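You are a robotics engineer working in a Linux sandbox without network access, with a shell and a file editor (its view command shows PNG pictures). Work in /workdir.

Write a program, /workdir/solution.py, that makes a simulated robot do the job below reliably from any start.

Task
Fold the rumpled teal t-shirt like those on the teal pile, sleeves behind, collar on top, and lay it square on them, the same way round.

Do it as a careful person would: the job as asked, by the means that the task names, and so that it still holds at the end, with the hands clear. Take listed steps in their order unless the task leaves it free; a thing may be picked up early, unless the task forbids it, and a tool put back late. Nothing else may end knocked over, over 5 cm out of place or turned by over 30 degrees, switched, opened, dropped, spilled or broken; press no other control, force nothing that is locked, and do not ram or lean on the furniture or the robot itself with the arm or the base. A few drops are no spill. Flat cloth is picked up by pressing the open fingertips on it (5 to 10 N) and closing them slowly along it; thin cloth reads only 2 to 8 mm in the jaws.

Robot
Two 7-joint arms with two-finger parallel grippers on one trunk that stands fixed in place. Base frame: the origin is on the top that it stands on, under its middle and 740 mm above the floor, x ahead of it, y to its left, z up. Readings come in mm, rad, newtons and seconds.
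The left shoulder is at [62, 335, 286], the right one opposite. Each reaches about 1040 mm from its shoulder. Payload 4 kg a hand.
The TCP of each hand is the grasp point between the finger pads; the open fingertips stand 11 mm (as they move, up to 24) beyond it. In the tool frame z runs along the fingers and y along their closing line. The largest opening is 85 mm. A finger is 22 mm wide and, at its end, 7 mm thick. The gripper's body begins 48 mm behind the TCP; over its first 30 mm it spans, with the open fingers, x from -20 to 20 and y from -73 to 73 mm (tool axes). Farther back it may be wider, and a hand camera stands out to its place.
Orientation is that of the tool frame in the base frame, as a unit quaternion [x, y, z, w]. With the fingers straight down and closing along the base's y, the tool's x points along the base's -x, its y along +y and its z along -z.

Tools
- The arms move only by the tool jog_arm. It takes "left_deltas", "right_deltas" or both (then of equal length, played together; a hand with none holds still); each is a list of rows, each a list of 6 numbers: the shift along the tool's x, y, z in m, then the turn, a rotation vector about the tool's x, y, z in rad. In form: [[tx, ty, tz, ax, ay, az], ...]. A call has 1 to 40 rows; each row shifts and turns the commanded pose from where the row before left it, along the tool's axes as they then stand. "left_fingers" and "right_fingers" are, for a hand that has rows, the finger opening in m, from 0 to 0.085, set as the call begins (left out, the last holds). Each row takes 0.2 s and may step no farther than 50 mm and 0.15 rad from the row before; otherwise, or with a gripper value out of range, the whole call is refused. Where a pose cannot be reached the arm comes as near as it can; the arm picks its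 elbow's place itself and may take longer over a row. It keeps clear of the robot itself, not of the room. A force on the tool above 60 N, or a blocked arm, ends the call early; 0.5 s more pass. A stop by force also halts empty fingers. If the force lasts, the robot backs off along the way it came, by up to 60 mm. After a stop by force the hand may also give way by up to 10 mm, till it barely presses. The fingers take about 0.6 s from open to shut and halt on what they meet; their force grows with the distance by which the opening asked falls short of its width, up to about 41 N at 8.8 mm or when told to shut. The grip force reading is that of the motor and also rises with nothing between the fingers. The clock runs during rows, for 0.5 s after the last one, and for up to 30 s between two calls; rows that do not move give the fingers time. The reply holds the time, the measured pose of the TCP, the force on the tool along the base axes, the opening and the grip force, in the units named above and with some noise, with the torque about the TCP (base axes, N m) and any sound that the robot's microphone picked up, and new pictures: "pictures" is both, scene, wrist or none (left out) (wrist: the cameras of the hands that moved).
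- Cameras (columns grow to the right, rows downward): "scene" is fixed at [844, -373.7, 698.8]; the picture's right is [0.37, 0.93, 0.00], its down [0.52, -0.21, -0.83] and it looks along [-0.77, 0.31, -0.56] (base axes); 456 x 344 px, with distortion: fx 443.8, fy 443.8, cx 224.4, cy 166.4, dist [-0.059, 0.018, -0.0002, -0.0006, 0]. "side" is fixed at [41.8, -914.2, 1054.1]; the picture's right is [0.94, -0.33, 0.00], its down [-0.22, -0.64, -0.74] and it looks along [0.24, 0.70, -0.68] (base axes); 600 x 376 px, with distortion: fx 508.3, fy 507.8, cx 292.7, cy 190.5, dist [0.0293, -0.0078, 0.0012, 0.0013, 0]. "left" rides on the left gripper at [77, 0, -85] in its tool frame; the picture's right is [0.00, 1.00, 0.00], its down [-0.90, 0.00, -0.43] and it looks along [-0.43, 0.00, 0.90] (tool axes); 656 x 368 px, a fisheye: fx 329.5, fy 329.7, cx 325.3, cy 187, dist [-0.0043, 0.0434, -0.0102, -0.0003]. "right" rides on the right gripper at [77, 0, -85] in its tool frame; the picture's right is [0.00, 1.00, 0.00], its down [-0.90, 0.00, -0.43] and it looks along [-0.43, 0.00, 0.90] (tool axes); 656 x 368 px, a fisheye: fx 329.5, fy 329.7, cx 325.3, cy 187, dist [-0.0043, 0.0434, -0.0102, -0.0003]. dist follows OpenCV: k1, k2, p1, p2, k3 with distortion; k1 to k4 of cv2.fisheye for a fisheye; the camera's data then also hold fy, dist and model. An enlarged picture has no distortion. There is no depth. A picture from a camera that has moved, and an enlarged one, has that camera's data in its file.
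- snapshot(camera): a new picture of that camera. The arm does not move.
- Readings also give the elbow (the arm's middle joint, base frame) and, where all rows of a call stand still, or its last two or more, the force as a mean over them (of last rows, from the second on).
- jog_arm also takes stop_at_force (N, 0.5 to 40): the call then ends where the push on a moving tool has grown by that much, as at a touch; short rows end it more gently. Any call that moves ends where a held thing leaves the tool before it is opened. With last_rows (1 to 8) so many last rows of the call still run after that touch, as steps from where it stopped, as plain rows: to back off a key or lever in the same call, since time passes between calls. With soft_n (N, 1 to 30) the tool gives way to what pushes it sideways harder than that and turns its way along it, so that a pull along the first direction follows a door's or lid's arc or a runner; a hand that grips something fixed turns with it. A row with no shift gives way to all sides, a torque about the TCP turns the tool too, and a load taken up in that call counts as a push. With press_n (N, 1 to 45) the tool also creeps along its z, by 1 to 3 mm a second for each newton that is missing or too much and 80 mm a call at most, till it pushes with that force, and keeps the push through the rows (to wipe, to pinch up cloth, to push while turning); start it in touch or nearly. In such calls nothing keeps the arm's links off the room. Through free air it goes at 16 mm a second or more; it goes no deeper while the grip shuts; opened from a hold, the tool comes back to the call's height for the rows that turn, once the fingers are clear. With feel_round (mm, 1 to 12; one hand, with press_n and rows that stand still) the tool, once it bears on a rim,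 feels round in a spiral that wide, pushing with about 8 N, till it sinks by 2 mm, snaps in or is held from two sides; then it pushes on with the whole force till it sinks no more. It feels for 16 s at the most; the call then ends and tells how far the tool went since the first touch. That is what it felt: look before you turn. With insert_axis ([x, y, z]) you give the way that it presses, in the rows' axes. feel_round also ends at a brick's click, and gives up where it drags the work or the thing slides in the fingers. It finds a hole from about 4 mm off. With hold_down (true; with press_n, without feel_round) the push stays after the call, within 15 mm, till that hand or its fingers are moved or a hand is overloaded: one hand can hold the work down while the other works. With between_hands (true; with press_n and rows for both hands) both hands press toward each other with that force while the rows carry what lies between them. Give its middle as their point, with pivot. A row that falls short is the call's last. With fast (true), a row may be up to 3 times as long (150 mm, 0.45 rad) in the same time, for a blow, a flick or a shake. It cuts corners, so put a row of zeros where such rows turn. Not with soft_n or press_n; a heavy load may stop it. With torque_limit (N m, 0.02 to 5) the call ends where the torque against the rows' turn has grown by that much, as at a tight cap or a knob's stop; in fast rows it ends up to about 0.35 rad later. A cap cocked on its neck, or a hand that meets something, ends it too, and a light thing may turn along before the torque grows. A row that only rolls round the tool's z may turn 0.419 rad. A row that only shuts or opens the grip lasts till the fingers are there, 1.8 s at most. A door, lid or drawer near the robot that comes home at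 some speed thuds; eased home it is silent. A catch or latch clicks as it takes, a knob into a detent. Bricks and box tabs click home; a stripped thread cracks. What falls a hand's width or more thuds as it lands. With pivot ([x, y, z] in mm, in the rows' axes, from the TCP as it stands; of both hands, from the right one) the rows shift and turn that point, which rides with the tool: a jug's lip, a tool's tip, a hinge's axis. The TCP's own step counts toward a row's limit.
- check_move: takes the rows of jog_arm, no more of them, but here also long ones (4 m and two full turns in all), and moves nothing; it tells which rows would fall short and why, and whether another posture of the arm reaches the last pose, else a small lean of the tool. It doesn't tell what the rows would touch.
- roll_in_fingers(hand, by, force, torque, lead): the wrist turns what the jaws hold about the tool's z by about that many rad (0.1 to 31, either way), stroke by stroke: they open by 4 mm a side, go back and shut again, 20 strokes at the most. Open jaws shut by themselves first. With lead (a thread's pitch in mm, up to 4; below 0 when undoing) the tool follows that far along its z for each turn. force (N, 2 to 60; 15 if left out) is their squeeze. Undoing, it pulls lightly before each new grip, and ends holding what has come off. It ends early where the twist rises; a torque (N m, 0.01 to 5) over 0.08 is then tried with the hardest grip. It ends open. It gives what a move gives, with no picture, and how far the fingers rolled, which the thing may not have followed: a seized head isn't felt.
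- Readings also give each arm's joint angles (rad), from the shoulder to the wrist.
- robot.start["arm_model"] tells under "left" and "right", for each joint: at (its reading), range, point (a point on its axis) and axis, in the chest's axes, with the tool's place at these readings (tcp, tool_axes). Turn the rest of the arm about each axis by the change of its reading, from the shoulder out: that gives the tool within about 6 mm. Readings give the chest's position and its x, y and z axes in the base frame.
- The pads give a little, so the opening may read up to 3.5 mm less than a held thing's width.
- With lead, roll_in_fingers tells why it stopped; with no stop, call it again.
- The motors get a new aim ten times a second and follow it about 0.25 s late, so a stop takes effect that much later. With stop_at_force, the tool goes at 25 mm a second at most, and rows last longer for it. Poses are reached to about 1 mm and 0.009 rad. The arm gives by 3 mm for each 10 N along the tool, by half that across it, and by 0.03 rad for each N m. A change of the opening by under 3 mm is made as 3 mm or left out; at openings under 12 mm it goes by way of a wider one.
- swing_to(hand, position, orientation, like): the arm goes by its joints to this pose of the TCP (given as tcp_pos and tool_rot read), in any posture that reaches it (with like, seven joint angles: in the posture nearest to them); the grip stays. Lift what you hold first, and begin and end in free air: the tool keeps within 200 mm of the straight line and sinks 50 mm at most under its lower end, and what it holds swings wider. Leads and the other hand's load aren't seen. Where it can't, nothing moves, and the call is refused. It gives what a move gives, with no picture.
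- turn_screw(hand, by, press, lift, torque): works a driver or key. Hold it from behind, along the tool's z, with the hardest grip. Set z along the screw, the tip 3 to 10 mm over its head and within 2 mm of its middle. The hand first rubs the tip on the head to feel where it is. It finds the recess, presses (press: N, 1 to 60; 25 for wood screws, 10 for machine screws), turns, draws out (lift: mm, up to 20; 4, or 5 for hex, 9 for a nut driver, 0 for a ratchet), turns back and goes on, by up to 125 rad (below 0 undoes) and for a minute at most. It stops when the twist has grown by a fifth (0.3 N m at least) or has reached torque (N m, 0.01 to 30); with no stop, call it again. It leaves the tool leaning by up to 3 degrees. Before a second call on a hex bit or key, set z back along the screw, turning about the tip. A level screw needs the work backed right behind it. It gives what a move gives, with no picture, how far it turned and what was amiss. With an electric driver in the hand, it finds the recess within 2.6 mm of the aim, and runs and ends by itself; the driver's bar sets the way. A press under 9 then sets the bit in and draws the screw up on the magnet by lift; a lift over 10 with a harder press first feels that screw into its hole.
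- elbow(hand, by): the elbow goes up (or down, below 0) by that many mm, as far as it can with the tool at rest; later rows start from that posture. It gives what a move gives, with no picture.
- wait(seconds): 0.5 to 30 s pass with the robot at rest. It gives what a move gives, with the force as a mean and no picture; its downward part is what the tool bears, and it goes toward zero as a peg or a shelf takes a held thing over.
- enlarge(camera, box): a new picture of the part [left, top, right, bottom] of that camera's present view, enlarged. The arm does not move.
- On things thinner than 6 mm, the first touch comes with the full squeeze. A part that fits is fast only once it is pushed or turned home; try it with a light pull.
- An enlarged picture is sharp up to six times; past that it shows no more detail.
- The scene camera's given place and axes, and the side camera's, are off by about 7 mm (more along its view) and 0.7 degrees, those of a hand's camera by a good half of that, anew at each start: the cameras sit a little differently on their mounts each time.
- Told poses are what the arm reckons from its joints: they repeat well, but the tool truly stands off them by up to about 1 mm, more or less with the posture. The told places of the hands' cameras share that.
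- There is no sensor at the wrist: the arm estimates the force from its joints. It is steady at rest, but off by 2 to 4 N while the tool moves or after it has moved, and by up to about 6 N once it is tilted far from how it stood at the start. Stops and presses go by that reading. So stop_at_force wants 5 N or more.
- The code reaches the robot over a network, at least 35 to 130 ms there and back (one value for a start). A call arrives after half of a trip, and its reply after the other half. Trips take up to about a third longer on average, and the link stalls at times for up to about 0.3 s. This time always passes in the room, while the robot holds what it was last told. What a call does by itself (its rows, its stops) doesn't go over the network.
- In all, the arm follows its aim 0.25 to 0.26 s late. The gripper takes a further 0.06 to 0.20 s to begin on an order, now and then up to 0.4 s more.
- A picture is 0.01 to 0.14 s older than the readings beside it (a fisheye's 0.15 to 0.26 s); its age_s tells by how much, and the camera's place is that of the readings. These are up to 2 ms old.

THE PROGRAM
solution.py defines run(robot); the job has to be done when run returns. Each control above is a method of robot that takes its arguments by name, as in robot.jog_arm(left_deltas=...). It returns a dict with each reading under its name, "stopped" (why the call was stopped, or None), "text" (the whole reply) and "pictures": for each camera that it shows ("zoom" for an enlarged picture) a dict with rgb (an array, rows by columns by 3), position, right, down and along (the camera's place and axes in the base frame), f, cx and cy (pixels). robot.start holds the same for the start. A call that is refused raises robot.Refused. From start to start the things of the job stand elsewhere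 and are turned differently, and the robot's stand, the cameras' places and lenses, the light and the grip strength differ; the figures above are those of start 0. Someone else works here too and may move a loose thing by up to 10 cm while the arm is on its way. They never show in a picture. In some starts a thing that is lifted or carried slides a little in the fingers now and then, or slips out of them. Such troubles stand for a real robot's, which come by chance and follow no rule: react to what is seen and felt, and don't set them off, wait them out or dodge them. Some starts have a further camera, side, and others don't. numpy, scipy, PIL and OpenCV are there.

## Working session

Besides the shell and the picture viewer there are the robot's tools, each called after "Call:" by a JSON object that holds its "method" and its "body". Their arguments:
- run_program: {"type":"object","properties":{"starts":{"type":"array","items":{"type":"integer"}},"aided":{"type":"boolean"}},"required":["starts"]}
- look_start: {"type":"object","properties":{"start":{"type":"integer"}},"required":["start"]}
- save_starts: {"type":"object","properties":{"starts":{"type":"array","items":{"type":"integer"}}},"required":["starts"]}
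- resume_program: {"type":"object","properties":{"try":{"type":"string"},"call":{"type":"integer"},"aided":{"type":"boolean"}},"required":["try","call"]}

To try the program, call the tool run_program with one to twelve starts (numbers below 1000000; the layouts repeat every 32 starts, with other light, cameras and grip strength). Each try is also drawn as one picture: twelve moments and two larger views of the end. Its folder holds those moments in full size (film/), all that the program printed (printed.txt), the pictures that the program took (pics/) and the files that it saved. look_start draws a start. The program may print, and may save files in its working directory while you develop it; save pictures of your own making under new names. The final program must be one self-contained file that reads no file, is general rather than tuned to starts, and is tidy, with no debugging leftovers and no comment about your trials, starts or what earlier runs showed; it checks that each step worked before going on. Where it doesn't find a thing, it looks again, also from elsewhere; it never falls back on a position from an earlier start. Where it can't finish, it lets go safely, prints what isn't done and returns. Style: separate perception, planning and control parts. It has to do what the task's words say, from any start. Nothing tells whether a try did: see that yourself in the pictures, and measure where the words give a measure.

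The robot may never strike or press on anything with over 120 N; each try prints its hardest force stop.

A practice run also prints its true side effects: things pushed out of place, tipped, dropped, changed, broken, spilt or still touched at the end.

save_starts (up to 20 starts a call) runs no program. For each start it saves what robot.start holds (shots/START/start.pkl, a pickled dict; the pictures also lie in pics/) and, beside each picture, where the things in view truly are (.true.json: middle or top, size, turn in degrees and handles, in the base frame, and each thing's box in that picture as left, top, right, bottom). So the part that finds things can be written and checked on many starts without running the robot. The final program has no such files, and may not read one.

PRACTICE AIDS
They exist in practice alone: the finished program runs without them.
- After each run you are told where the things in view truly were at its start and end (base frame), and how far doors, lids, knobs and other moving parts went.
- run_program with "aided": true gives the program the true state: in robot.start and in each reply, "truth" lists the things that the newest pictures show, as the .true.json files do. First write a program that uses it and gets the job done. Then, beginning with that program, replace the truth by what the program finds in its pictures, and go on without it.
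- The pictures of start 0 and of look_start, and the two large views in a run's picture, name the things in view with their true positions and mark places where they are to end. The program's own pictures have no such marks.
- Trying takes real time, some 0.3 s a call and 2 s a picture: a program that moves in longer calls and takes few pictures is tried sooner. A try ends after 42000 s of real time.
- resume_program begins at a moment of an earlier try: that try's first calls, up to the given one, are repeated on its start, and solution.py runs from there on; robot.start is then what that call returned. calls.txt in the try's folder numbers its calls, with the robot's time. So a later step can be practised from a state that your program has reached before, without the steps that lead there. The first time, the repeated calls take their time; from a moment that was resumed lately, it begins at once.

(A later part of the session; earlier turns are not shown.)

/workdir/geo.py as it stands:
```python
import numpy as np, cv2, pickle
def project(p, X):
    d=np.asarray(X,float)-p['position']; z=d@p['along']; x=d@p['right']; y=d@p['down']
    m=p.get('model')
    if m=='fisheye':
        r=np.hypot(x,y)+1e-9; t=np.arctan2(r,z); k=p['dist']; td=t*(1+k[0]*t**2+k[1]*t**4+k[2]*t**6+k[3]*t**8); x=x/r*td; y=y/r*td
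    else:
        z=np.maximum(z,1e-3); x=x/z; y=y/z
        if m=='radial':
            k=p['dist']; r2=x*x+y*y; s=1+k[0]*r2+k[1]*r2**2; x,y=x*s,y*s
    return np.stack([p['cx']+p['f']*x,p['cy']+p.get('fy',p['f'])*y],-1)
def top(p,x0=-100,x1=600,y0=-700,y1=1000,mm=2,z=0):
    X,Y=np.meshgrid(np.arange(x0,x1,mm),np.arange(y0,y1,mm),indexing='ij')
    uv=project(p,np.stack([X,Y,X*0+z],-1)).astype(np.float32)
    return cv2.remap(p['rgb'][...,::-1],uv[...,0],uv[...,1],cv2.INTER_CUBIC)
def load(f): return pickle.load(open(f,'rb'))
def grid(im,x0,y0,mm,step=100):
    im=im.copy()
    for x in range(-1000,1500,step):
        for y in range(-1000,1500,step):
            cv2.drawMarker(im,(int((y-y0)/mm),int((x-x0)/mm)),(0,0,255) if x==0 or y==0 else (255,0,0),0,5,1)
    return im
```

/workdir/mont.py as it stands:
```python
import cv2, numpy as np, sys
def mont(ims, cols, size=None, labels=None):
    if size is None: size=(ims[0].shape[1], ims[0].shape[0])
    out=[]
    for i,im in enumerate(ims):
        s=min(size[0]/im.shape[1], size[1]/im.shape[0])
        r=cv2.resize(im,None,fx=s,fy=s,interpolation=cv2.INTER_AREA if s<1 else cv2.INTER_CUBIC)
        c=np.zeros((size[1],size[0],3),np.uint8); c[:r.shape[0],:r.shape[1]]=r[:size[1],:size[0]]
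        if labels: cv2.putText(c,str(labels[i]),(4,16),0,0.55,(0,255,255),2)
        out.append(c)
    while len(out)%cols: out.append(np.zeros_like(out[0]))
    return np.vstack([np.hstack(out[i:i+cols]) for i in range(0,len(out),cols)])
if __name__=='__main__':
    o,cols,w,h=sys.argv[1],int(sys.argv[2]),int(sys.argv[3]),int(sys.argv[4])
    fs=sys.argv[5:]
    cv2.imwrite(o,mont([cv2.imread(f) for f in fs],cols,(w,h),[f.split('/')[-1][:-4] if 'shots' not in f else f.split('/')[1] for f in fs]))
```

```bash
cd /workdir && ls && ls runs | tail -20 && cat mk.sh && cat src/a_base.py src/b_perc.py
```

```text
geo.py
kin.py
last.sh
mk.sh
mont.py
pics
runs
sh.py
shots
solution.py
src
start0
tv.py
v
004_start9
005_start0
006_start0
006_start1
006_start2
006_start3
007_start0
008_start0
009_start0
009_start1
009_start10
009_start11
009_start2
009_start3
009_start4
009_start5
009_start6
009_start7
009_start8
009_start9
#!/bin/bash
cd /workdir; cat src/a_base.py src/b_perc.py src/c_plan.py src/d_control.py "$@" src/z_debug.py > solution.py; python3 -c "import solution"; date
import itertools

import cv2
import numpy as np
from scipy import ndimage, optimize
from scipy.spatial.transform import Rotation as Rot

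HANDS = ("left", "right")
OTHER = {"left": "right", "right": "left"}
SIDE = {"left": 1.0, "right": -1.0}


def unit(v):
    v = np.asarray(v, float)
    return v / max(np.linalg.norm(v), 1e-9)


def perp(v):
    return np.array([-v[1], v[0]], float)


def heading(v):
    return float(np.degrees(np.arctan2(v[1], v[0])))


def towards(degrees):
    return np.array([np.cos(np.radians(degrees)), np.sin(np.radians(degrees))])


def wrap(degrees, period=360.0):
    return (degrees + period / 2) % period - period / 2


class Setback(Exception):
    """A step did not give the result that the next one needs."""


# --------------------------------------------------------------- perception

CELL = 2.0
MAP_X, MAP_Y = np.arange(-160.0, 660.0, CELL), np.arange(-660.0, 1060.0, CELL)
MAP_ORIGIN = np.array([MAP_X[0], MAP_Y[0]])
MAP_POINTS = np.stack(np.meshgrid(MAP_X, MAP_Y, indexing="ij"), -1)

# Half of the t-shirt's pattern: (across from the middle, along from the hem), in mm.
HEM_WIDTH, SHIRT_LENGTH = 337.0, 470.0
PATTERN_EDGES = ([(0, 0), (168, 0), (168, 230)], [(155, 420), (70, 461), (56, 470), (0, 461)])


def project(picture, points):
    """Pixel places of base-frame points in a hand camera's picture."""
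    offset = np.asarray(points, float) - picture["position"]
    x, y, z = (offset @ picture[axis] for axis in ("right", "down", "along"))
    radius = np.hypot(x, y) + 1e-9
    angle = np.minimum(np.arctan2(radius, z), 1.5)
    scale = angle * np.polyval([*picture["dist"][::-1], 1.0], angle ** 2) / radius
    return np.stack([picture["cx"] + picture["f"] * x * scale, picture["cy"] + picture["fy"] * y * scale], -1)


def camera_axes(picture):
    return np.array([picture["right"], picture["down"], picture["along"]])


def remounted(picture, error):
    """The picture with its camera shifted and turned in the camera's own axes."""
    axes = camera_axes(picture)
    right, down, along = Rot.from_rotvec(error[3:]).as_matrix().T @ axes
    return dict(picture, position=picture["position"] + error[:3] @ axes, right=right, down=down, along=along)


def finger_mask(shape):
    """Where the wide-open fingers hide the view of a hand's camera."""
    mask = np.zeros(shape[:2], np.uint8)
    finger = np.array([[0.225, 0.62], [0.325, 0.62], [0.345, 0.78], [0.29, 1.0], [0.0, 1.0], [0.02, 0.85], [0.13, 0.8]])
    for corners in (finger, finger * [-1, 1] + [0.98, 0]):
        cv2.fillPoly(mask, [np.int32(corners * [shape[1], shape[0]])], 1)
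    return mask


def top_view(picture, height, points=MAP_POINTS):
    """The picture laid out on a level plane at that height, and where it is valid."""
    pixels = project(picture, np.dstack([points, np.full(points.shape[:2], height)])).astype(np.float32)
    rgb = cv2.remap(picture["rgb"], pixels, None, cv2.INTER_LINEAR)
    seen = cv2.remap(1 - finger_mask(picture["rgb"].shape), pixels, None, cv2.INTER_NEAREST)
    return rgb, seen > 0


def grain(rgb):
    """The fine texture of a top view, free of the light's level."""
    level = np.log(rgb.astype(np.float32).sum(-1) + 30.0)
    return cv2.GaussianBlur(level, (0, 0), 1.2) - cv2.GaussianBlur(level, (0, 0), 5.0)


def grain_matches(first, second, half=18, search=14):
    """Pairs of map places at which two textures show the same patch of bare table."""
    pairs, margin = [], half + search
    for i in range(margin, first.shape[0] - margin, 24):
        for j in range(margin, first.shape[1] - margin, 24):
            patch, twin = (g[i - half:i + half + 1, j - half:j + half + 1] for g in (first, second))
            if not (0.004 < np.abs(patch).max() < 0.07 and 0.004 < np.abs(twin).max() < 0.07):
                continue
            window = np.clip(second[i - margin:i + margin + 1, j - margin:j + margin + 1], -0.07, 0.07)
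            score = cv2.matchTemplate(window, patch, cv2.TM_CCOEFF_NORMED)
            a, b = np.unravel_index(score.argmax(), score.shape)
            if score[a, b] > 0.55 and 0 < a < 2 * search and 0 < b < 2 * search:
                fine = [(s[2] - s[0]) / (4 * s[1] - 2 * s[0] - 2 * s[2] + 1e-9)
                        for s in (score[a - 1:a + 2, b], score[a, b - 1:b + 2])]
                pairs.append((MAP_POINTS[i, j], MAP_POINTS[i, j] + CELL * (np.array([a, b]) - search + fine)))
    return np.array(pairs).reshape(-1, 2, 2)


def calibrate(views, table_edge):
    """Mounting errors of the hand cameras that make all views of the table top agree."""
    textures = [grain(top_view(picture, 0.0)[0]) for _, picture in views]
    for texture in textures:
        texture[MAP_X > table_edge - 10] = 1.0
    sightings = []
    for a, b in itertools.combinations(range(len(views)), 2):
        pairs = grain_matches(textures[a], textures[b])
        if len(pairs):
            sightings.append([(n, (np.c_[spots, np.zeros(len(spots))] - views[n][1]["position"])
                               @ camera_axes(views[n][1]).T) for n, spots in ((a, pairs[:, 0]), (b, pairs[:, 1]))])
    usual = np.array([4.0, 4.0, 4.0, 0.007, 0.007, 0.007])

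    def errors(x):
        return dict(zip(HANDS, x.reshape(2, 6) * usual))

    def misfit(x):
        cameras = [remounted(picture, errors(x)[hand]) for hand, picture in views]

        def landing(n, rays):
            rays, origin = rays @ camera_axes(cameras[n]), cameras[n]["position"]
            return origin[:2] - rays[:, :2] * origin[2] / rays[:, 2:]

        return np.concatenate([x] + [(landing(*one) - landing(*two)).ravel() for one, two in sightings])

    return errors(optimize.least_squares(misfit, np.zeros(12), loss="soft_l1").x)


def find_table_edge(pictures):
    """The x of the table's front edge: the drop in brightness that all views put in one place."""
    drops = []
    for picture in pictures:
        rgb, seen = top_view(picture, 0.0)
        drop = -ndimage.gaussian_filter(np.log(rgb[..., 0] + 10.0), 1.5, order=(1, 0))
        drop[~ndimage.binary_erosion(seen, iterations=6)] = 0.0
        drops.append(drop[:, np.abs(MAP_Y) < 380])
    profile = np.percentile(np.hstack(drops), 40, axis=1)
    return float(MAP_X[profile.argmax()]) if profile.max() > 0.01 else None


def tealness(rgb):
    """About 0.5 on the cloth and below 0 on the table, whatever the brightness."""
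    r, g, b = np.moveaxis(rgb.astype(np.float32), -1, 0)
    cyan = np.minimum(g, 1.15 * b) - 3 * np.maximum(b - 1.35 * g, 0) - 3 * np.maximum(0.68 * g - b, 0)
    return (cyan - r) / (g + r + 20.0)


class Patch:
    """One connected piece of teal cloth as seen from above."""

    def __init__(self, mask, printed):
        self.mask = mask
        self.points = MAP_POINTS[mask]
        self.print_points = MAP_POINTS[mask & printed]
        self.area = len(self.points) * CELL ** 2
        self.centre = self.points.mean(0)
        contours, _ = cv2.findContours(mask.astype(np.uint8), cv2.RETR_EXTERNAL, cv2.CHAIN_APPROX_NONE)
        rough = max(contours, key=len)[:, 0, ::-1] * CELL + MAP_ORIGIN
        rough = ndimage.gaussian_filter1d(rough, 1.0, axis=0, mode="wrap")
        if cv2.contourArea(np.float32(rough), oriented=True) < 0:
            rough = rough[::-1]
        run = np.r_[0, np.cumsum(np.linalg.norm(np.diff(rough, axis=0), axis=1))]
        self.outline = np.stack([np.interp(np.arange(0, run[-1], CELL), run, c) for c in rough.T], -1)
        inner, outer = ndimage.distance_transform_edt(mask), ndimage.distance_transform_edt(~mask)
        self._depth = CELL * np.where(mask, inner - 0.5, 0.5 - outer)

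    def depth(self, points):
        """How far inside the outline the points lie; below 0 outside."""
        cells = (np.atleast_2d(points) - MAP_ORIGIN).T / CELL
        return ndimage.map_coordinates(self._depth, cells, order=1, mode="nearest")

    def shows_print(self):
        return len(self.print_points) * CELL ** 2 > 1200

    def box(self):
        """Centre, heading (within 45 degrees of x) and size of the smallest rectangle round it."""
        angle = wrap(cv2.minAreaRect(np.float32(self.outline))[2], 90.0)
        axes = np.array([towards(angle), perp(towards(angle))])
        local = self.outline @ axes.T
        return (local.min(0) + local.max(0)) / 2 @ axes, angle, np.ptp(local, axis=0) + CELL


def find_patches(pictures, height=4.0):
    """All pieces of teal cloth in the pictures, the largest first."""
    teal, weight, bright = 0.0, 1e-6, 0.0
    for picture in pictures:
        rgb, seen = top_view(picture, height)
        offset = np.linalg.norm(MAP_POINTS - picture["position"][:2], axis=-1) / (picture["position"][2] - height)
        trust = seen * np.exp(-np.minimum(12.0 * offset ** 2, 9.0))
        teal, weight = teal + trust * tealness(rgb), weight + trust
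        bright = bright + trust * rgb[..., 0] / (np.percentile(picture["rgb"][..., 0], 80) + 1.0)
    cloth = ndimage.binary_opening(teal / weight > 0.13)
    labels, count = ndimage.label(ndimage.binary_fill_holes(cloth))
    printed = ~cloth & (bright / weight > 0.55)
    sizes = np.bincount(labels.ravel())
    patches = [Patch(labels == n, printed) for n in range(1, count + 1) if sizes[n] * CELL ** 2 > 8000]
    return sorted(patches, key=lambda patch: -patch.area)


def find_tips(patch, reach=30.0):
    """Convex corners of the outline as (index, turn in degrees), the sharpest first."""
    line, k = patch.outline, int(reach / CELL)
    before, after = line - np.roll(line, k, 0), np.roll(line, -k, 0) - line
    turn = wrap(np.degrees(np.arctan2(after[:, 1], after[:, 0]) - np.arctan2(before[:, 1], before[:, 0])))
    peaks = np.flatnonzero((turn == ndimage.maximum_filter1d(turn, 2 * k + 1, mode="wrap")) & (turn > 35))
    return sorted(((int(i), turn[i]) for i in peaks), key=lambda tip: -tip[1])


def find_hem(patch, near=None):
    """The hem's two corners, counter-clockwise: a straight edge of its width between square corners."""
    line, best, lowest = patch.outline, None, 1.0
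    for (i, _), (j, _) in itertools.permutations(find_tips(patch), 2):
        edge = np.roll(line, -i, 0)[:(j - i) % len(line) + 1]
        width, along = np.linalg.norm(line[j] - line[i]), unit(line[j] - line[i])
        sides = [unit(line[(n + way * int(90 / CELL)) % len(line)] - line[n]) for n, way in ((i, -1), (j, 1))]
        slants = [wrap(heading(side) - heading(along) - 90.0) for side in sides]
        flaws = [(width - HEM_WIDTH + 12) / 55, np.abs((edge - line[i]) @ perp(along)).max() / 40,
                 slants[0] / 45, slants[1] / 45]
        flaw = np.linalg.norm(flaws)
        flaw = np.hypot(0.8 * flaw, np.linalg.norm((line[i] + line[j]) / 2 - near) / 250)
        if flaw < lowest:
            best, lowest = (line[i], line[j]), flaw
    return best


class Layout:
    """The frame of a shirt that lies open: origin amid the hem, `along` toward the collar."""

    def __init__(self, origin, angle, width=HEM_WIDTH, length=SHIRT_LENGTH):
        self.origin, self.angle, self.width, self.length = np.asarray(origin, float), wrap(angle), width, length
        self.along = towards(angle)
        self.across = perp(self.along)
        self.misfit = self.worst = 0.0

    def place(self, across, along):
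        return self.origin + np.multiply.outer(across, self.across) + np.multiply.outer(along, self.along)

    def local(self, points):
        return (points - self.origin) @ np.array([self.across, self.along]).T


def fit_pattern(patch):
    """Fits the hem, sides, shoulders and neck of the pattern to the outline."""
    half = np.vstack([np.linspace(a, b, int(np.linalg.norm(np.subtract(a, b)) / 12) + 1, endpoint=False)
                      for edge in PATTERN_EDGES for a, b in zip(edge, edge[1:])])
    marks = np.vstack([half, half * [-1, 1]])

    def layout(x):
        return Layout(x[:2] - 0.52 * SHIRT_LENGTH * towards(x[2]), x[2], HEM_WIDTH + x[3], SHIRT_LENGTH + x[4])

    def gaps(x):
        shape = layout(x)
        spots = shape.place(marks[:, 0] * shape.width / HEM_WIDTH, marks[:, 1] * shape.length / SHIRT_LENGTH)
        return np.r_[patch.depth(spots), 0.3 * x[3:]]

    limit = np.array([np.inf, np.inf, np.inf, 30.0, 45.0])
    fits = [optimize.least_squares(gaps, np.r_[patch.centre, angle, 0, 0], loss="soft_l1", f_scale=4.0,
                                   bounds=(-limit, limit), max_nfev=25) for angle in range(0, 360, 30)]
    best = min(fits, key=lambda fit: fit.cost)
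    result = layout(best.x)
    result.misfit, result.worst = np.abs(best.fun[:-2]).mean(), np.percentile(np.abs(best.fun[:-2]), 96)
    return result
```

```bash
cd /workdir && cat src/c_plan.py src/d_control.py
```

```text
# ----------------------------------------------------------------- planning

def tip_grasp(patch, end, inset=16.0):
    """Where to pinch the tip of cloth at `end`, and along which line to close."""
    behind = patch.points[np.linalg.norm(patch.points - end, axis=1) < 45].mean(0)
    out = unit(end - behind)
    return end - inset * out, perp(out)


def farthest(patch, direction):
    reach = patch.points @ unit(direction)
    ends = patch.points[reach > reach.max() - 3.0]
    return ends[np.linalg.norm(ends - np.median(ends, axis=0), axis=1).argmin()]


def loosest_end(patch):
    """The tip that stands out of a heap the most: far from its middle, with little cloth round it."""
    def standing_out(end):
        around = (np.linalg.norm(patch.points - end, axis=1) < 50).sum() * CELL ** 2
        return np.linalg.norm(end - patch.centre) - around / 25

    return max(patch.outline[::2], key=standing_out)


def by_hand(grasps):
    """Gives the grasp farther to the left to the left hand."""
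    return dict(zip(HANDS, sorted(grasps, key=lambda grasp: -grasp[0][1])))


def hem_grasps(patch, corners):
    """Pinches just inside the hem's corners that close along the hem, in the corners' order."""
    along = unit(corners[1] - corners[0])
    grasps = []
    for corner, way in zip(corners, (1, -1)):
        options = [corner + way * a * along + b * perp(along) for a in range(10, 70, 2) for b in range(0, 60, 2)]
        options.sort(key=lambda spot: (spot - corner) @ (way * along + 1.5 * perp(along)))
        pads = np.array([a * along + b * perp(along) for a in (-22, 0, 22) for b in (-13, 13)])
        grasps.append((next((spot for spot in options if patch.depth(spot + pads).min() > -1.0), options[-1]), along))
    return grasps


# ------------------------------------------------------------------ control

FINGERS_DOWN = Rot.from_quat([1, 0, 0, 0])
UPPER_ARM, FOREARM, WRIST_TO_TCP = 421.0, 314.0, 310.0
HAND_BALLS = np.array([[0, 0, 0, 22], [0, 36, -50, 26], [0, -36, -50, 26], [0, 0, -110, 46], [0, 0, -180, 48],
                       [0, 0, -250, 48], [0, 0, -310, 55], [77, 0, -85, 28], [60, 0, -160, 45], [-45, 0, -100, 25]])


def pose(xy, z, yaw, lean=(0.0, 0.0)):
    """A hand pose: TCP, heading of the camera's side, and lean of the fingers (degrees)."""
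    return np.array([xy[0], xy[1], z, yaw, lean[0], lean[1]], float)


def rotation(p):
    lean = Rot.from_rotvec([p[5], -p[4], 0.0], degrees=True)
    return lean * Rot.from_euler("z", p[3], degrees=True) * FINGERS_DOWN


def tip_length(opening):
    """How far the fingertips stand beyond the TCP."""
    return 24.0 - 57.0 * (1.0 - np.sqrt(1.0 - (opening / 114.0 - 0.105) ** 2))


def fingertip_pose(spot, floor, yaw, pitch=0.0, opening=0.0):
    """The pose that sets the fingertips at the spot, pitched toward the camera's side."""
    side, angle, tip = towards(yaw), np.radians(pitch), tip_length(opening)
    height = floor + tip * np.cos(angle) + 10.0 * abs(np.sin(angle))
    return pose(np.asarray(spot)[:2] - side * (tip - 8.0) * np.sin(angle), height, yaw, side * pitch)


def raised(p, by):
    return p + np.array([0, 0, by, 0, 0, 0.0])


def shifted(p, xy, z=0.0):
    return p + np.array([xy[0], xy[1], z, 0, 0, 0.0])


class Arms:
    """Moves both hands through poses given in the base frame."""

    def __init__(self, robot):
        self.robot = robot
        self.state = dict(robot.start)
        chest = np.array(robot.start["chest position"])
        self.shoulder = {h: chest + robot.start["arm_model"][h]["point"][1] for h in HANDS}
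        self.aim = {h: self.measured(h) for h in HANDS}

    def bearing(self, hand, xy):
        return heading(np.asarray(xy)[:2] - self.shoulder[hand][:2])

    def measured(self, hand):
        position = np.array(self.state[hand + "_tcp_pos"], float)
        turn = Rot.from_quat(self.state[hand + "_tool_rot"])
        along = turn.apply([0, 0, 1])
        lean = unit(along[:2]) * np.degrees(np.arccos(np.clip(-along[2], -1, 1)))
        upright = Rot.from_rotvec([lean[1], -lean[0], 0.0], degrees=True).inv() * turn
        bearing = self.bearing(hand, position - WRIST_TO_TCP * along)
        yaw = bearing + wrap(heading(upright.apply([1, 0, 0])) - bearing)
        return pose(position, position[2], yaw, lean)

    def width(self, hand):
        return self.state[hand + "_grip_width"]

    def force(self, hand):
        return np.array(self.state[hand + "_ft_force"], float)

    def strain(self, hand, p):
        """By how many degrees the pose lies outside the arm's comfortable range."""
        along = rotation(p).apply([0, 0, 1])
        wrist = p[:3] - WRIST_TO_TCP * along - self.shoulder[hand]
        span = np.linalg.norm(wrist)
        reach = np.clip(span, 262.0, 722.0)
        drop = np.arccos((FOREARM ** 2 + reach ** 2 - UPPER_ARM ** 2) / (2 * FOREARM * reach))
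        slope = np.arcsin(wrist[2] / span) - drop
        forearm = np.append(unit(wrist[:2]) * np.cos(slope), np.sin(slope))
        bend = np.degrees(np.arccos(np.clip(forearm @ along, -1, 1)))
        return max(bend - 106.0, 0.0) + abs(span - reach) / 3

    def reachable(self, hand, p):
        """The pose with the least extra lean that keeps the arm off its joint limits."""
        out = np.r_[0, 0, 0, 0, towards(self.bearing(hand, p))]
        options = [p + out * extra for extra in sorted(range(-40, 92, 2), key=abs)]
        return min(options, key=lambda q: self.strain(hand, q))

    def intrusion(self, p):
        """How deep the hand would reach into the trunk or the arms' feet."""
        centres = p[:3] + rotation(p).apply(HAND_BALLS[:, :3])
        columns = [((0.0, 0.0), 58.0, 130.0), ((-20.0, 0.0), 35.0, 900.0)]
        columns += [(self.shoulder[h][:2], 58.0, 400.0) for h in HANDS]
        deepest = 0.0
        for middle, radius, top in columns:
            aside = np.linalg.norm(centres[:, :2] - middle, axis=1) - radius
            gap = np.where(centres[:, 2] > top, np.hypot(np.maximum(aside, 0), centres[:, 2] - top), aside)
            deepest = max(deepest, (HAND_BALLS[:, 3] - gap).max())
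        return deepest

    def stance(self, hand, spot, closing, opening, prefer=None, floor=0.0, swivel=90):
        """A pose with both fingertips on the floor round the spot, closing about along that line."""
        prefer = self.aim[hand][3] if prefer is None else prefer
        best, lowest = None, np.inf
        for twist, lean, flip in itertools.product(range(-swivel, swivel + 1, 15), range(-48, 49, 6), (90, -90)):
            cost = 0.6 * abs(twist) + 0.5 * abs(lean)
            if cost >= lowest:
                continue
            p = fingertip_pose(spot, floor, heading(closing) + twist + flip, lean, opening)
            bearing = self.bearing(hand, p[:3] - rotation(p).apply([0, 0, WRIST_TO_TCP]))
            p[3] = bearing + wrap(p[3] - bearing)
            cost += 8 * self.strain(hand, p) + 4 * self.intrusion(p) + 0.05 * abs(p[3] - prefer)
            cost += 3 * max(abs(p[3] - bearing) - 145, 0)
            if cost < lowest:
                best, lowest = p, cost
        return best

    def move(self, *stops, step=48.0, fingers=None, settle=0, **options):
        """Goes through the stops, each a dict of poses by hand, all hands in step."""
        hands = [h for h in HANDS if any(h in stop for stop in stops) or h in (fingers or {})]
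        turn = 0.3 if options.get("fast") else 0.135
        paths = {h: [self.aim[h]] for h in hands}
        for stop in stops:
            legs = {h: (paths[h][-1], self.reachable(h, stop[h]) if h in stop else paths[h][-1]) for h in hands}
            rows = 1
            for a, b in legs.values():
                angle = np.radians(np.linalg.norm((b - a)[3:])) * 1.05
                rows = max(rows, int(np.ceil(max(np.linalg.norm((b - a)[:3]) / step, angle / turn))))
            while any(self._widest_turn(a, b, rows) > turn * 1.08 for a, b in legs.values()):
                rows += 1
            for h, (a, b) in legs.items():
                paths[h] += list(np.linspace(a, b, rows + 1)[1:])
        return self._play({h: path[1:] + path[-1:] * settle for h, path in paths.items()}, fingers or {}, options)

    @staticmethod
    def _widest_turn(a, b, rows):
        turns = [rotation(p) for p in np.linspace(a, b, rows + 1)]
        return max((p.inv() * q).magnitude() for p, q in zip(turns, turns[1:]))

    def _play(self, paths, fingers, options):
        total = len(next(iter(paths.values())))
        for first in range(0, total, 40):
            call = dict(options)
            for hand, path in paths.items():
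                rows = []
                for p in path[first:first + 40]:
                    back = rotation(self.aim[hand]).inv()
                    shift = back.apply(p[:3] - self.aim[hand][:3]) / 1000.0
                    rows.append(np.r_[shift, (back * rotation(p)).as_rotvec()].tolist())
                    self.aim[hand] = p
                call[hand + "_deltas"] = rows
                if hand in fingers:
                    call[hand + "_fingers"] = fingers[hand] / 1000.0
            self.state.update(self.robot.jog_arm(**call))
            arrived = not self.state["stopped"]
            for hand in paths:
                now = self.measured(hand)
                off = np.linalg.norm(now[:3] - self.aim[hand][:3])
                askew = (rotation(now).inv() * rotation(self.aim[hand])).magnitude()
                short = f"{hand} hand out of reach" in self.state["text"] or off > 8.0 or askew > 0.06
                if short or self.state["stopped"] or "press_n" in options:
                    self.aim[hand] = now
                arrived = arrived and ("press_n" in options or off < 15.0)
            if not arrived:
                return False
        return True

    def set_fingers(self, openings, **options):
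        return self.move(fingers=openings, settle=1, **options)

    def swing(self, hand, p):
        """Takes the arm to the pose in its plain elbow-up posture."""
        p = self.reachable(hand, p)
        self.state.update(self.robot.swing_to(hand=hand, position=p[:3].tolist(), like=[0, 0, 0, 1.5, 0, 1.4, 0],
                                              orientation=rotation(p).as_quat().tolist()))
        self.aim[hand] = self.measured(hand)
```

```bash
cd /workdir && cat src/e_job.py src/z_debug.py tv.py sh.py
```

```text
# ---------------------------------------------------------------------- job

QUICK = dict(fast=True, step=90.0)
EMPTY_JAWS = 0.9


class Job:
    def __init__(self, robot):
        self.robot, self.arms = robot, Arms(robot)
        self.mount = {h: np.zeros(6) for h in HANDS}
        self.edge = self.pile = None

    # ---- looking

    def picture(self, hand):
        return remounted(self.robot.snapshot(camera=hand)["pictures"][hand], self.mount[hand])

    def pictures_from(self, poses):
        self.arms.move(poses, fingers={h: 85 for h in poses}, settle=2, **QUICK)
        return [self.picture(h) for h in poses]

    @staticmethod
    def lookout(hand, y=150.0):
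        return pose((245, SIDE[hand] * y), 550, 0, (17, 0))

    def survey(self):
        for hand in sorted(HANDS, key=lambda h: -SIDE[h] * self.arms.aim[h][1]):
            self.arms.swing(hand, pose((400, SIDE[hand] * 330), 450, 0, (20, 0)))
        rounds = [{"left": pose((230, 600), 480, 0, (15, 0)), "right": pose((330, -150), 300, 120)},
                  {"left": pose((280, 560), 330, 100, (0, 10)), "right": pose((300, -130), 450, -80, (0, -10))},
                  {"left": pose((330, 250), 300, -120), "right": pose((330, -250), 280, 0)},
                  {h: self.lookout(h) for h in HANDS}]
        views = [view for poses in rounds for view in zip(poses, self.pictures_from(poses))]
        self.edge = find_table_edge([picture for _, picture in views[-2:]])
        self.mount = calibrate(views, self.edge)
        pictures = [remounted(picture, self.mount[hand]) for hand, picture in views]
        self.edge = find_table_edge(pictures[-2:])
        log('edge', self.edge, 'mount', {h: (m * [1, 1, 1, 1000, 1000, 1000]).round(1).tolist() for h, m in self.mount.items()})  #D

    def look(self):
        pictures = self.pictures_from({h: self.lookout(h) for h in HANDS})
        return [p for p in find_patches(pictures) if p.centre[1] < 400][0]

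    # ---- handling cloth

    def pinch(self, grasps, opening, force=7.0):
        arms = self.arms
        down = {h: arms.stance(h, spot, closing, opening) for h, (spot, closing) in grasps.items()}
        log('pinch', down)  #D
        jaws = {h: opening for h in down}
        arms.move({h: raised(p, 90) for h, p in down.items()}, fingers=jaws, **QUICK)
        arms.move({h: raised(p, 20) for h, p in down.items()}, {h: raised(p, 4) for h, p in down.items()})
        arms.move(fingers=jaws, settle=3, press_n=force)
        arms.set_fingers({h: 0 for h in down}, press_n=force)

    def check_hold(self, hands):
        if any(self.arms.width(h) < EMPTY_JAWS for h in hands):
            raise Setback("the cloth is not in the fingers")

    def let_go(self, hands, opening=45.0):
        self.arms.set_fingers({h: opening for h in hands})
        self.arms.move({h: raised(self.arms.aim[h], 110) for h in hands})

    @staticmethod
    def abreast(middle, z, span, turn=0.0, yaw=(0.0, 0.0), lean=(0.0, 0.0)):
        """Both hands level, a span apart on a line turned from y."""
        return {h: pose(np.asarray(middle) + SIDE[h] * span / 2 * perp(towards(turn)), z, turn + own, lean)
                for h, own in zip(HANDS, yaw)}

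    # ---- spreading

    def draw_out(self, shirt):
        """Hangs the shirt from one tip and lays it in a line, so that its farthest end trails."""
        arms, hand = self.arms, "right"
        self.pinch({hand: tip_grasp(shirt, loosest_end(shirt))}, 45)
        self.check_hold([hand])
        arms.move({hand: raised(arms.aim[hand], 120), "left": self.lookout("left", 560)},
                  {hand: pose((300, 100), 500, 60)}, {hand: pose((300, 290), 640, 60)}, fast=True, step=70, settle=2)
        self.check_hold([hand])
        arms.move({hand: pose((300, 260), 540, 60)}, {hand: pose((300, -270), 45, 30)}, fast=True, step=60)
        self.let_go([hand])

    def stretch_out(self, shirt, ends):
        """Lifts the shirt by two tips, draws them apart and lays it down toward the robot."""
        arms = self.arms
        self.pinch(by_hand([tip_grasp(shirt, end) for end in ends]), 45)
        self.check_hold(HANDS)
        span = max(np.linalg.norm((arms.aim["left"] - arms.aim["right"])[:2]) - 10, 200.0)
        yaw = (-30, 30)
        arms.move({h: raised(arms.aim[h], 80) for h in HANDS}, self.abreast((380, 0), 440, span, yaw=yaw), settle=1, fast=True, step=70)
        self.check_hold(HANDS)
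        arms.move(self.abreast((380, 0), 440, 570, yaw=yaw), stop_at_force=6.0)
        span = np.linalg.norm((arms.aim["left"] - arms.aim["right"])[:2]) - 20
        log('span', span + 20)  #D
        self.check_hold(HANDS)
        arms.move(self.abreast((self.edge - 50, 0), 400, span, yaw=yaw), self.abreast((200, 0), 130, span, yaw=yaw),
                  self.abreast((170, 0), 50, span - 30, yaw=yaw))
        self.let_go(HANDS)
        return span + 20

    def lay_by_hem(self, grasps, turning):
        arms = self.arms
        self.pinch(grasps, 32)
        self.check_hold(HANDS)
        line = grasps["left"][0] - grasps["right"][0]
        span, turn = np.linalg.norm(line) - 14, wrap(heading(line) - 90)
        yaw = [180 * round((arms.aim[h][3] - turn) / 180) for h in HANDS]
        middle = (grasps["left"][0] + grasps["right"][0]) / 2
        log('hem span', span, 'turn', turn, 'yaw', yaw)  #D
        arms.move({h: raised(arms.aim[h], 40) for h in HANDS},
                  *[self.abreast(middle + t * ((400, 0) - middle), 100 + 410 * t, span, turn * (1 - t), yaw) for t in (0.25, 0.5, 0.75, 1)], settle=1)
        self.check_hold(HANDS)
        if turning:
            arms.move(*[self.abreast((380, -100 * t), 500, span, -90 * t, yaw) for t in (0.25, 0.5, 0.75, 1)],
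                      self.abreast((self.edge - 180, 120), 100, span, -90, yaw), self.abreast((self.edge - 180, 150), 30, span, -90, yaw))
        else:
            low = (300, 400, 430)[VARIANT % 3]  #D
            down = {h: fingertip_pose((82, SIDE[h] * span / 2), 4, 0, -40) for h in HANDS}
            arms.move(self.abreast((self.edge + 50, 0), 500, span, yaw=yaw), self.abreast((self.edge + 30, 0), low, span, yaw=yaw),
                      self.abreast((self.edge - 130, 0), low - 90, span, yaw=yaw), self.abreast((170, 0), 130, span, yaw=yaw, lean=(-25, 0)), down)
        self.check_hold(HANDS)
        self.let_go(HANDS, 36)

    def spread(self):
        last = None
        for _ in range(7):
            shirt = self.look()
            layout = fit_pattern(shirt)
            expected = {"turned": (self.edge - 180, 160), "laid": (60, 0), "stretched": (self.edge - 60, 0)}.get(last)
            hem = expected and find_hem(shirt, expected)
            log('STATE', last, 'area', shirt.area, 'misfit %.1f %.1f' % (layout.misfit, layout.worst), layout.origin, round(layout.angle), round(layout.width), round(layout.length), 'hem', hem, 'print', len(shirt.print_points) * 4)  #D
            try:
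                if last == "laid" and layout.misfit < 6 and not shirt.shows_print():
                    return shirt, layout
                if hem is not None and last is not None:
                    first, second = hem_grasps(shirt, hem)
                    face_up = last != "laid" or shirt.shows_print()
                    grasps = dict(zip(HANDS, (second, first) if face_up else (first, second)))
                    turning = unit(grasps["left"][0] - grasps["right"][0])[1] < -0.4
                    self.lay_by_hem(by_hand(grasps.values()) if turning else grasps, turning)
                    last = "turned" if turning else "laid"
                elif last == "drawn":
                    self.stretch_out(shirt, [farthest(shirt, (0, way)) for way in (1, -1)])
                    last = "stretched"
                elif last == "stretched":
                    trailing = farthest(shirt, (1, 0))
                    end = max((farthest(shirt, (-0.5, way)) for way in (1, -1)), key=lambda e: np.linalg.norm(e - trailing))
                    self.stretch_out(shirt, [trailing, end])
                else:
                    self.draw_out(shirt)
                    last = "drawn"
            except Setback as setback:
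                log('SETBACK', setback)  #D
                self.let_go(HANDS)
                last = None


def run(robot):
    global VARIANT; VARIANT = which(robot)  #D
    job = Job(robot)
    job.survey()
    job.spread()
STARTS = {0:(474,-412),1:(470,-531),2:(356,-117),3:(367,-278),4:(453,-301),5:(482,-361),6:(498,-439),7:(431,-159),8:(461,-289),9:(438,-140),10:(404,-484),11:(445,-312)}
def which(robot):
    p = np.array(robot.start['right_tcp_pos'][:2]); return min(STARTS, key=lambda k: np.linalg.norm(p - STARTS[k]))


# ---- development wrapper
import time as _time, pickle as _pickle
_T0 = _time.time()
np.set_printoptions(precision=1, suppress=True, linewidth=200)
def log(*a):
    with open('log.txt', 'a') as f: f.write('[%4.0f] ' % (_time.time() - _T0) + ' '.join(str(x) for x in a) + '\n')
class _Spy:
    def __init__(s, r):
        s._r = r; s.start = r.start; s.Refused = r.Refused; s.n = 0; s.truth = None; s._truth(r.start)
        if 'arm_model' not in s.start or 'left_tcp_pos' not in s.start:
            s.start = dict(s.wait(seconds=0.5)); s.start['arm_model'] = {h: {'point': [0, [62.5, SIDE[h] * 334.8, 0]]} for h in HANDS}
    def _truth(s, rep):
        for t in rep.get('truth') or []:
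            if t['name'] == 'teal t-shirt':
                s.truth = t; I = lambda v: np.array(v).astype(int).tolist()
                log('      TRUE', I(t['own_corners']), 'neck', I(t['neck']), 'open', t['lies_open'], 'top', t['top_z'], {k: v for k, v in t.items() if k not in ('name', 'centre', 'corners', 'own_corners', 'neck', 'lies_open', 'top_z')} or '')
    def __getattr__(s, name):
        f = getattr(s._r, name)
        def call(**kw):
            rep = f(**kw); s.n += 1
            I = lambda v: np.round(v).astype(int).tolist()
            hs = [h for h in HANDS if h + '_tcp_pos' in rep and (h + '_deltas' in kw or name != 'jog_arm')]
            if hs: log(f'  #{s.n} {name} t={rep["time_s"]:.1f}', *[f"| {h[0]} {I(rep[h+'_tcp_pos'])} F{I(rep[h+'_ft_force'])} w{rep[h+'_grip_width']}" for h in hs], rep['stopped'] or '')
            for l in rep['text'].split('\n'):
                if hs and not l.startswith(('time_s', 'left_', 'right_', 'chest', 'left joints', 'right joints')): log('      NOTE', l)
            if rep.get('pictures'):
                _pickle.dump(dict(pictures=rep['pictures'], truth=rep.get('truth')), open('c%03d.pkl' % s.n, 'wb')); 
                if not (name == 'snapshot' and s.lastname == 'snapshot'): s._truth(rep)
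            s.lastname = name
            return rep
        return call
    lastname = ''
_run = run
def run(robot):
    _run(_Spy(robot))
#!/usr/bin/env python3
"""tv.py RUN cols mm sel [x0 x1 y0 y1 z]: top views of hand pictures"""
import sys,glob,cv2,pickle,numpy as np
from mont import mont
from geo import *
run=sys.argv[1]; cols=int(sys.argv[2]); mm=float(sys.argv[3]); sel=sys.argv[4]
x0,x1,y0,y1,z=map(float,sys.argv[5:10]) if len(sys.argv)>5 else (-20,560,-340,340,5)
ims=[];lab=[]
for d in sorted([d for r in run.split(',') for d in glob.glob(f'runs/{r}' if 'start' in r else f'runs/{r}*')],key=lambda s:(s[:8],len(s),s)):
    L=[]
    for f in sorted(glob.glob(d+'/c*.pkl')):
        D=pickle.load(open(f,'rb'))
        for c,p in D['pictures'].items():
            if c not in('scene','side'): L.append((p,D['truth'],d.split('start')[-1]+':'+f[-7:-4]+c[0]))
    L=eval(f'L[{sel}]') if ':' in sel else [L[i] for i in eval(f'[{sel}]') if -len(L)<=i<len(L)]
    for p,tr,b in L:
        im=grid(top(p,x0,x1,y0,y1,mm,z),x0,y0,mm)
        for t in tr or []:
            if t['name']=='teal t-shirt':
                for k,c in enumerate(t['own_corners']+[t['neck']]): cv2.circle(im,(int((c[1]-y0)/mm),int((c[0]-x0)/mm)),3,[(0,0,255),(0,0,255),(0,255,255),(0,255,255),(255,0,255)][k],1)
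        ims.append(im); lab.append(b)
cv2.imwrite('v/a.jpg',mont(ims,cols,None,lab))
#!/usr/bin/env python3
"""sh.py RUN [cols w h] : montage of all pictures of all starts of a run"""
import sys,glob,cv2,pickle
from mont import mont
run=sys.argv[1]; cols,w,h=map(int,sys.argv[2:5]); sel=sys.argv[5] if len(sys.argv)>5 else ':'
ims=[];lab=[]
for d in sorted(glob.glob(f'runs/{run}*'),key=lambda s:(len(s),s)):
    L=[]
    for f in sorted(glob.glob(d+'/c*.pkl')):
        for c,p in pickle.load(open(f,'rb'))['pictures'].items(): L.append((p['rgb'][...,::-1],d.split('start')[-1]+':'+f[-7:-4]+c[0]))
    L=eval(f'L[{sel}]') if ':' in sel else [L[i] for i in eval(f'[{sel}]') if -len(L)<=i<len(L)]
    for a,b in L: ims.append(a); lab.append(b)
cv2.imwrite('v/a.jpg',mont(ims,cols,(w,h),lab))
```

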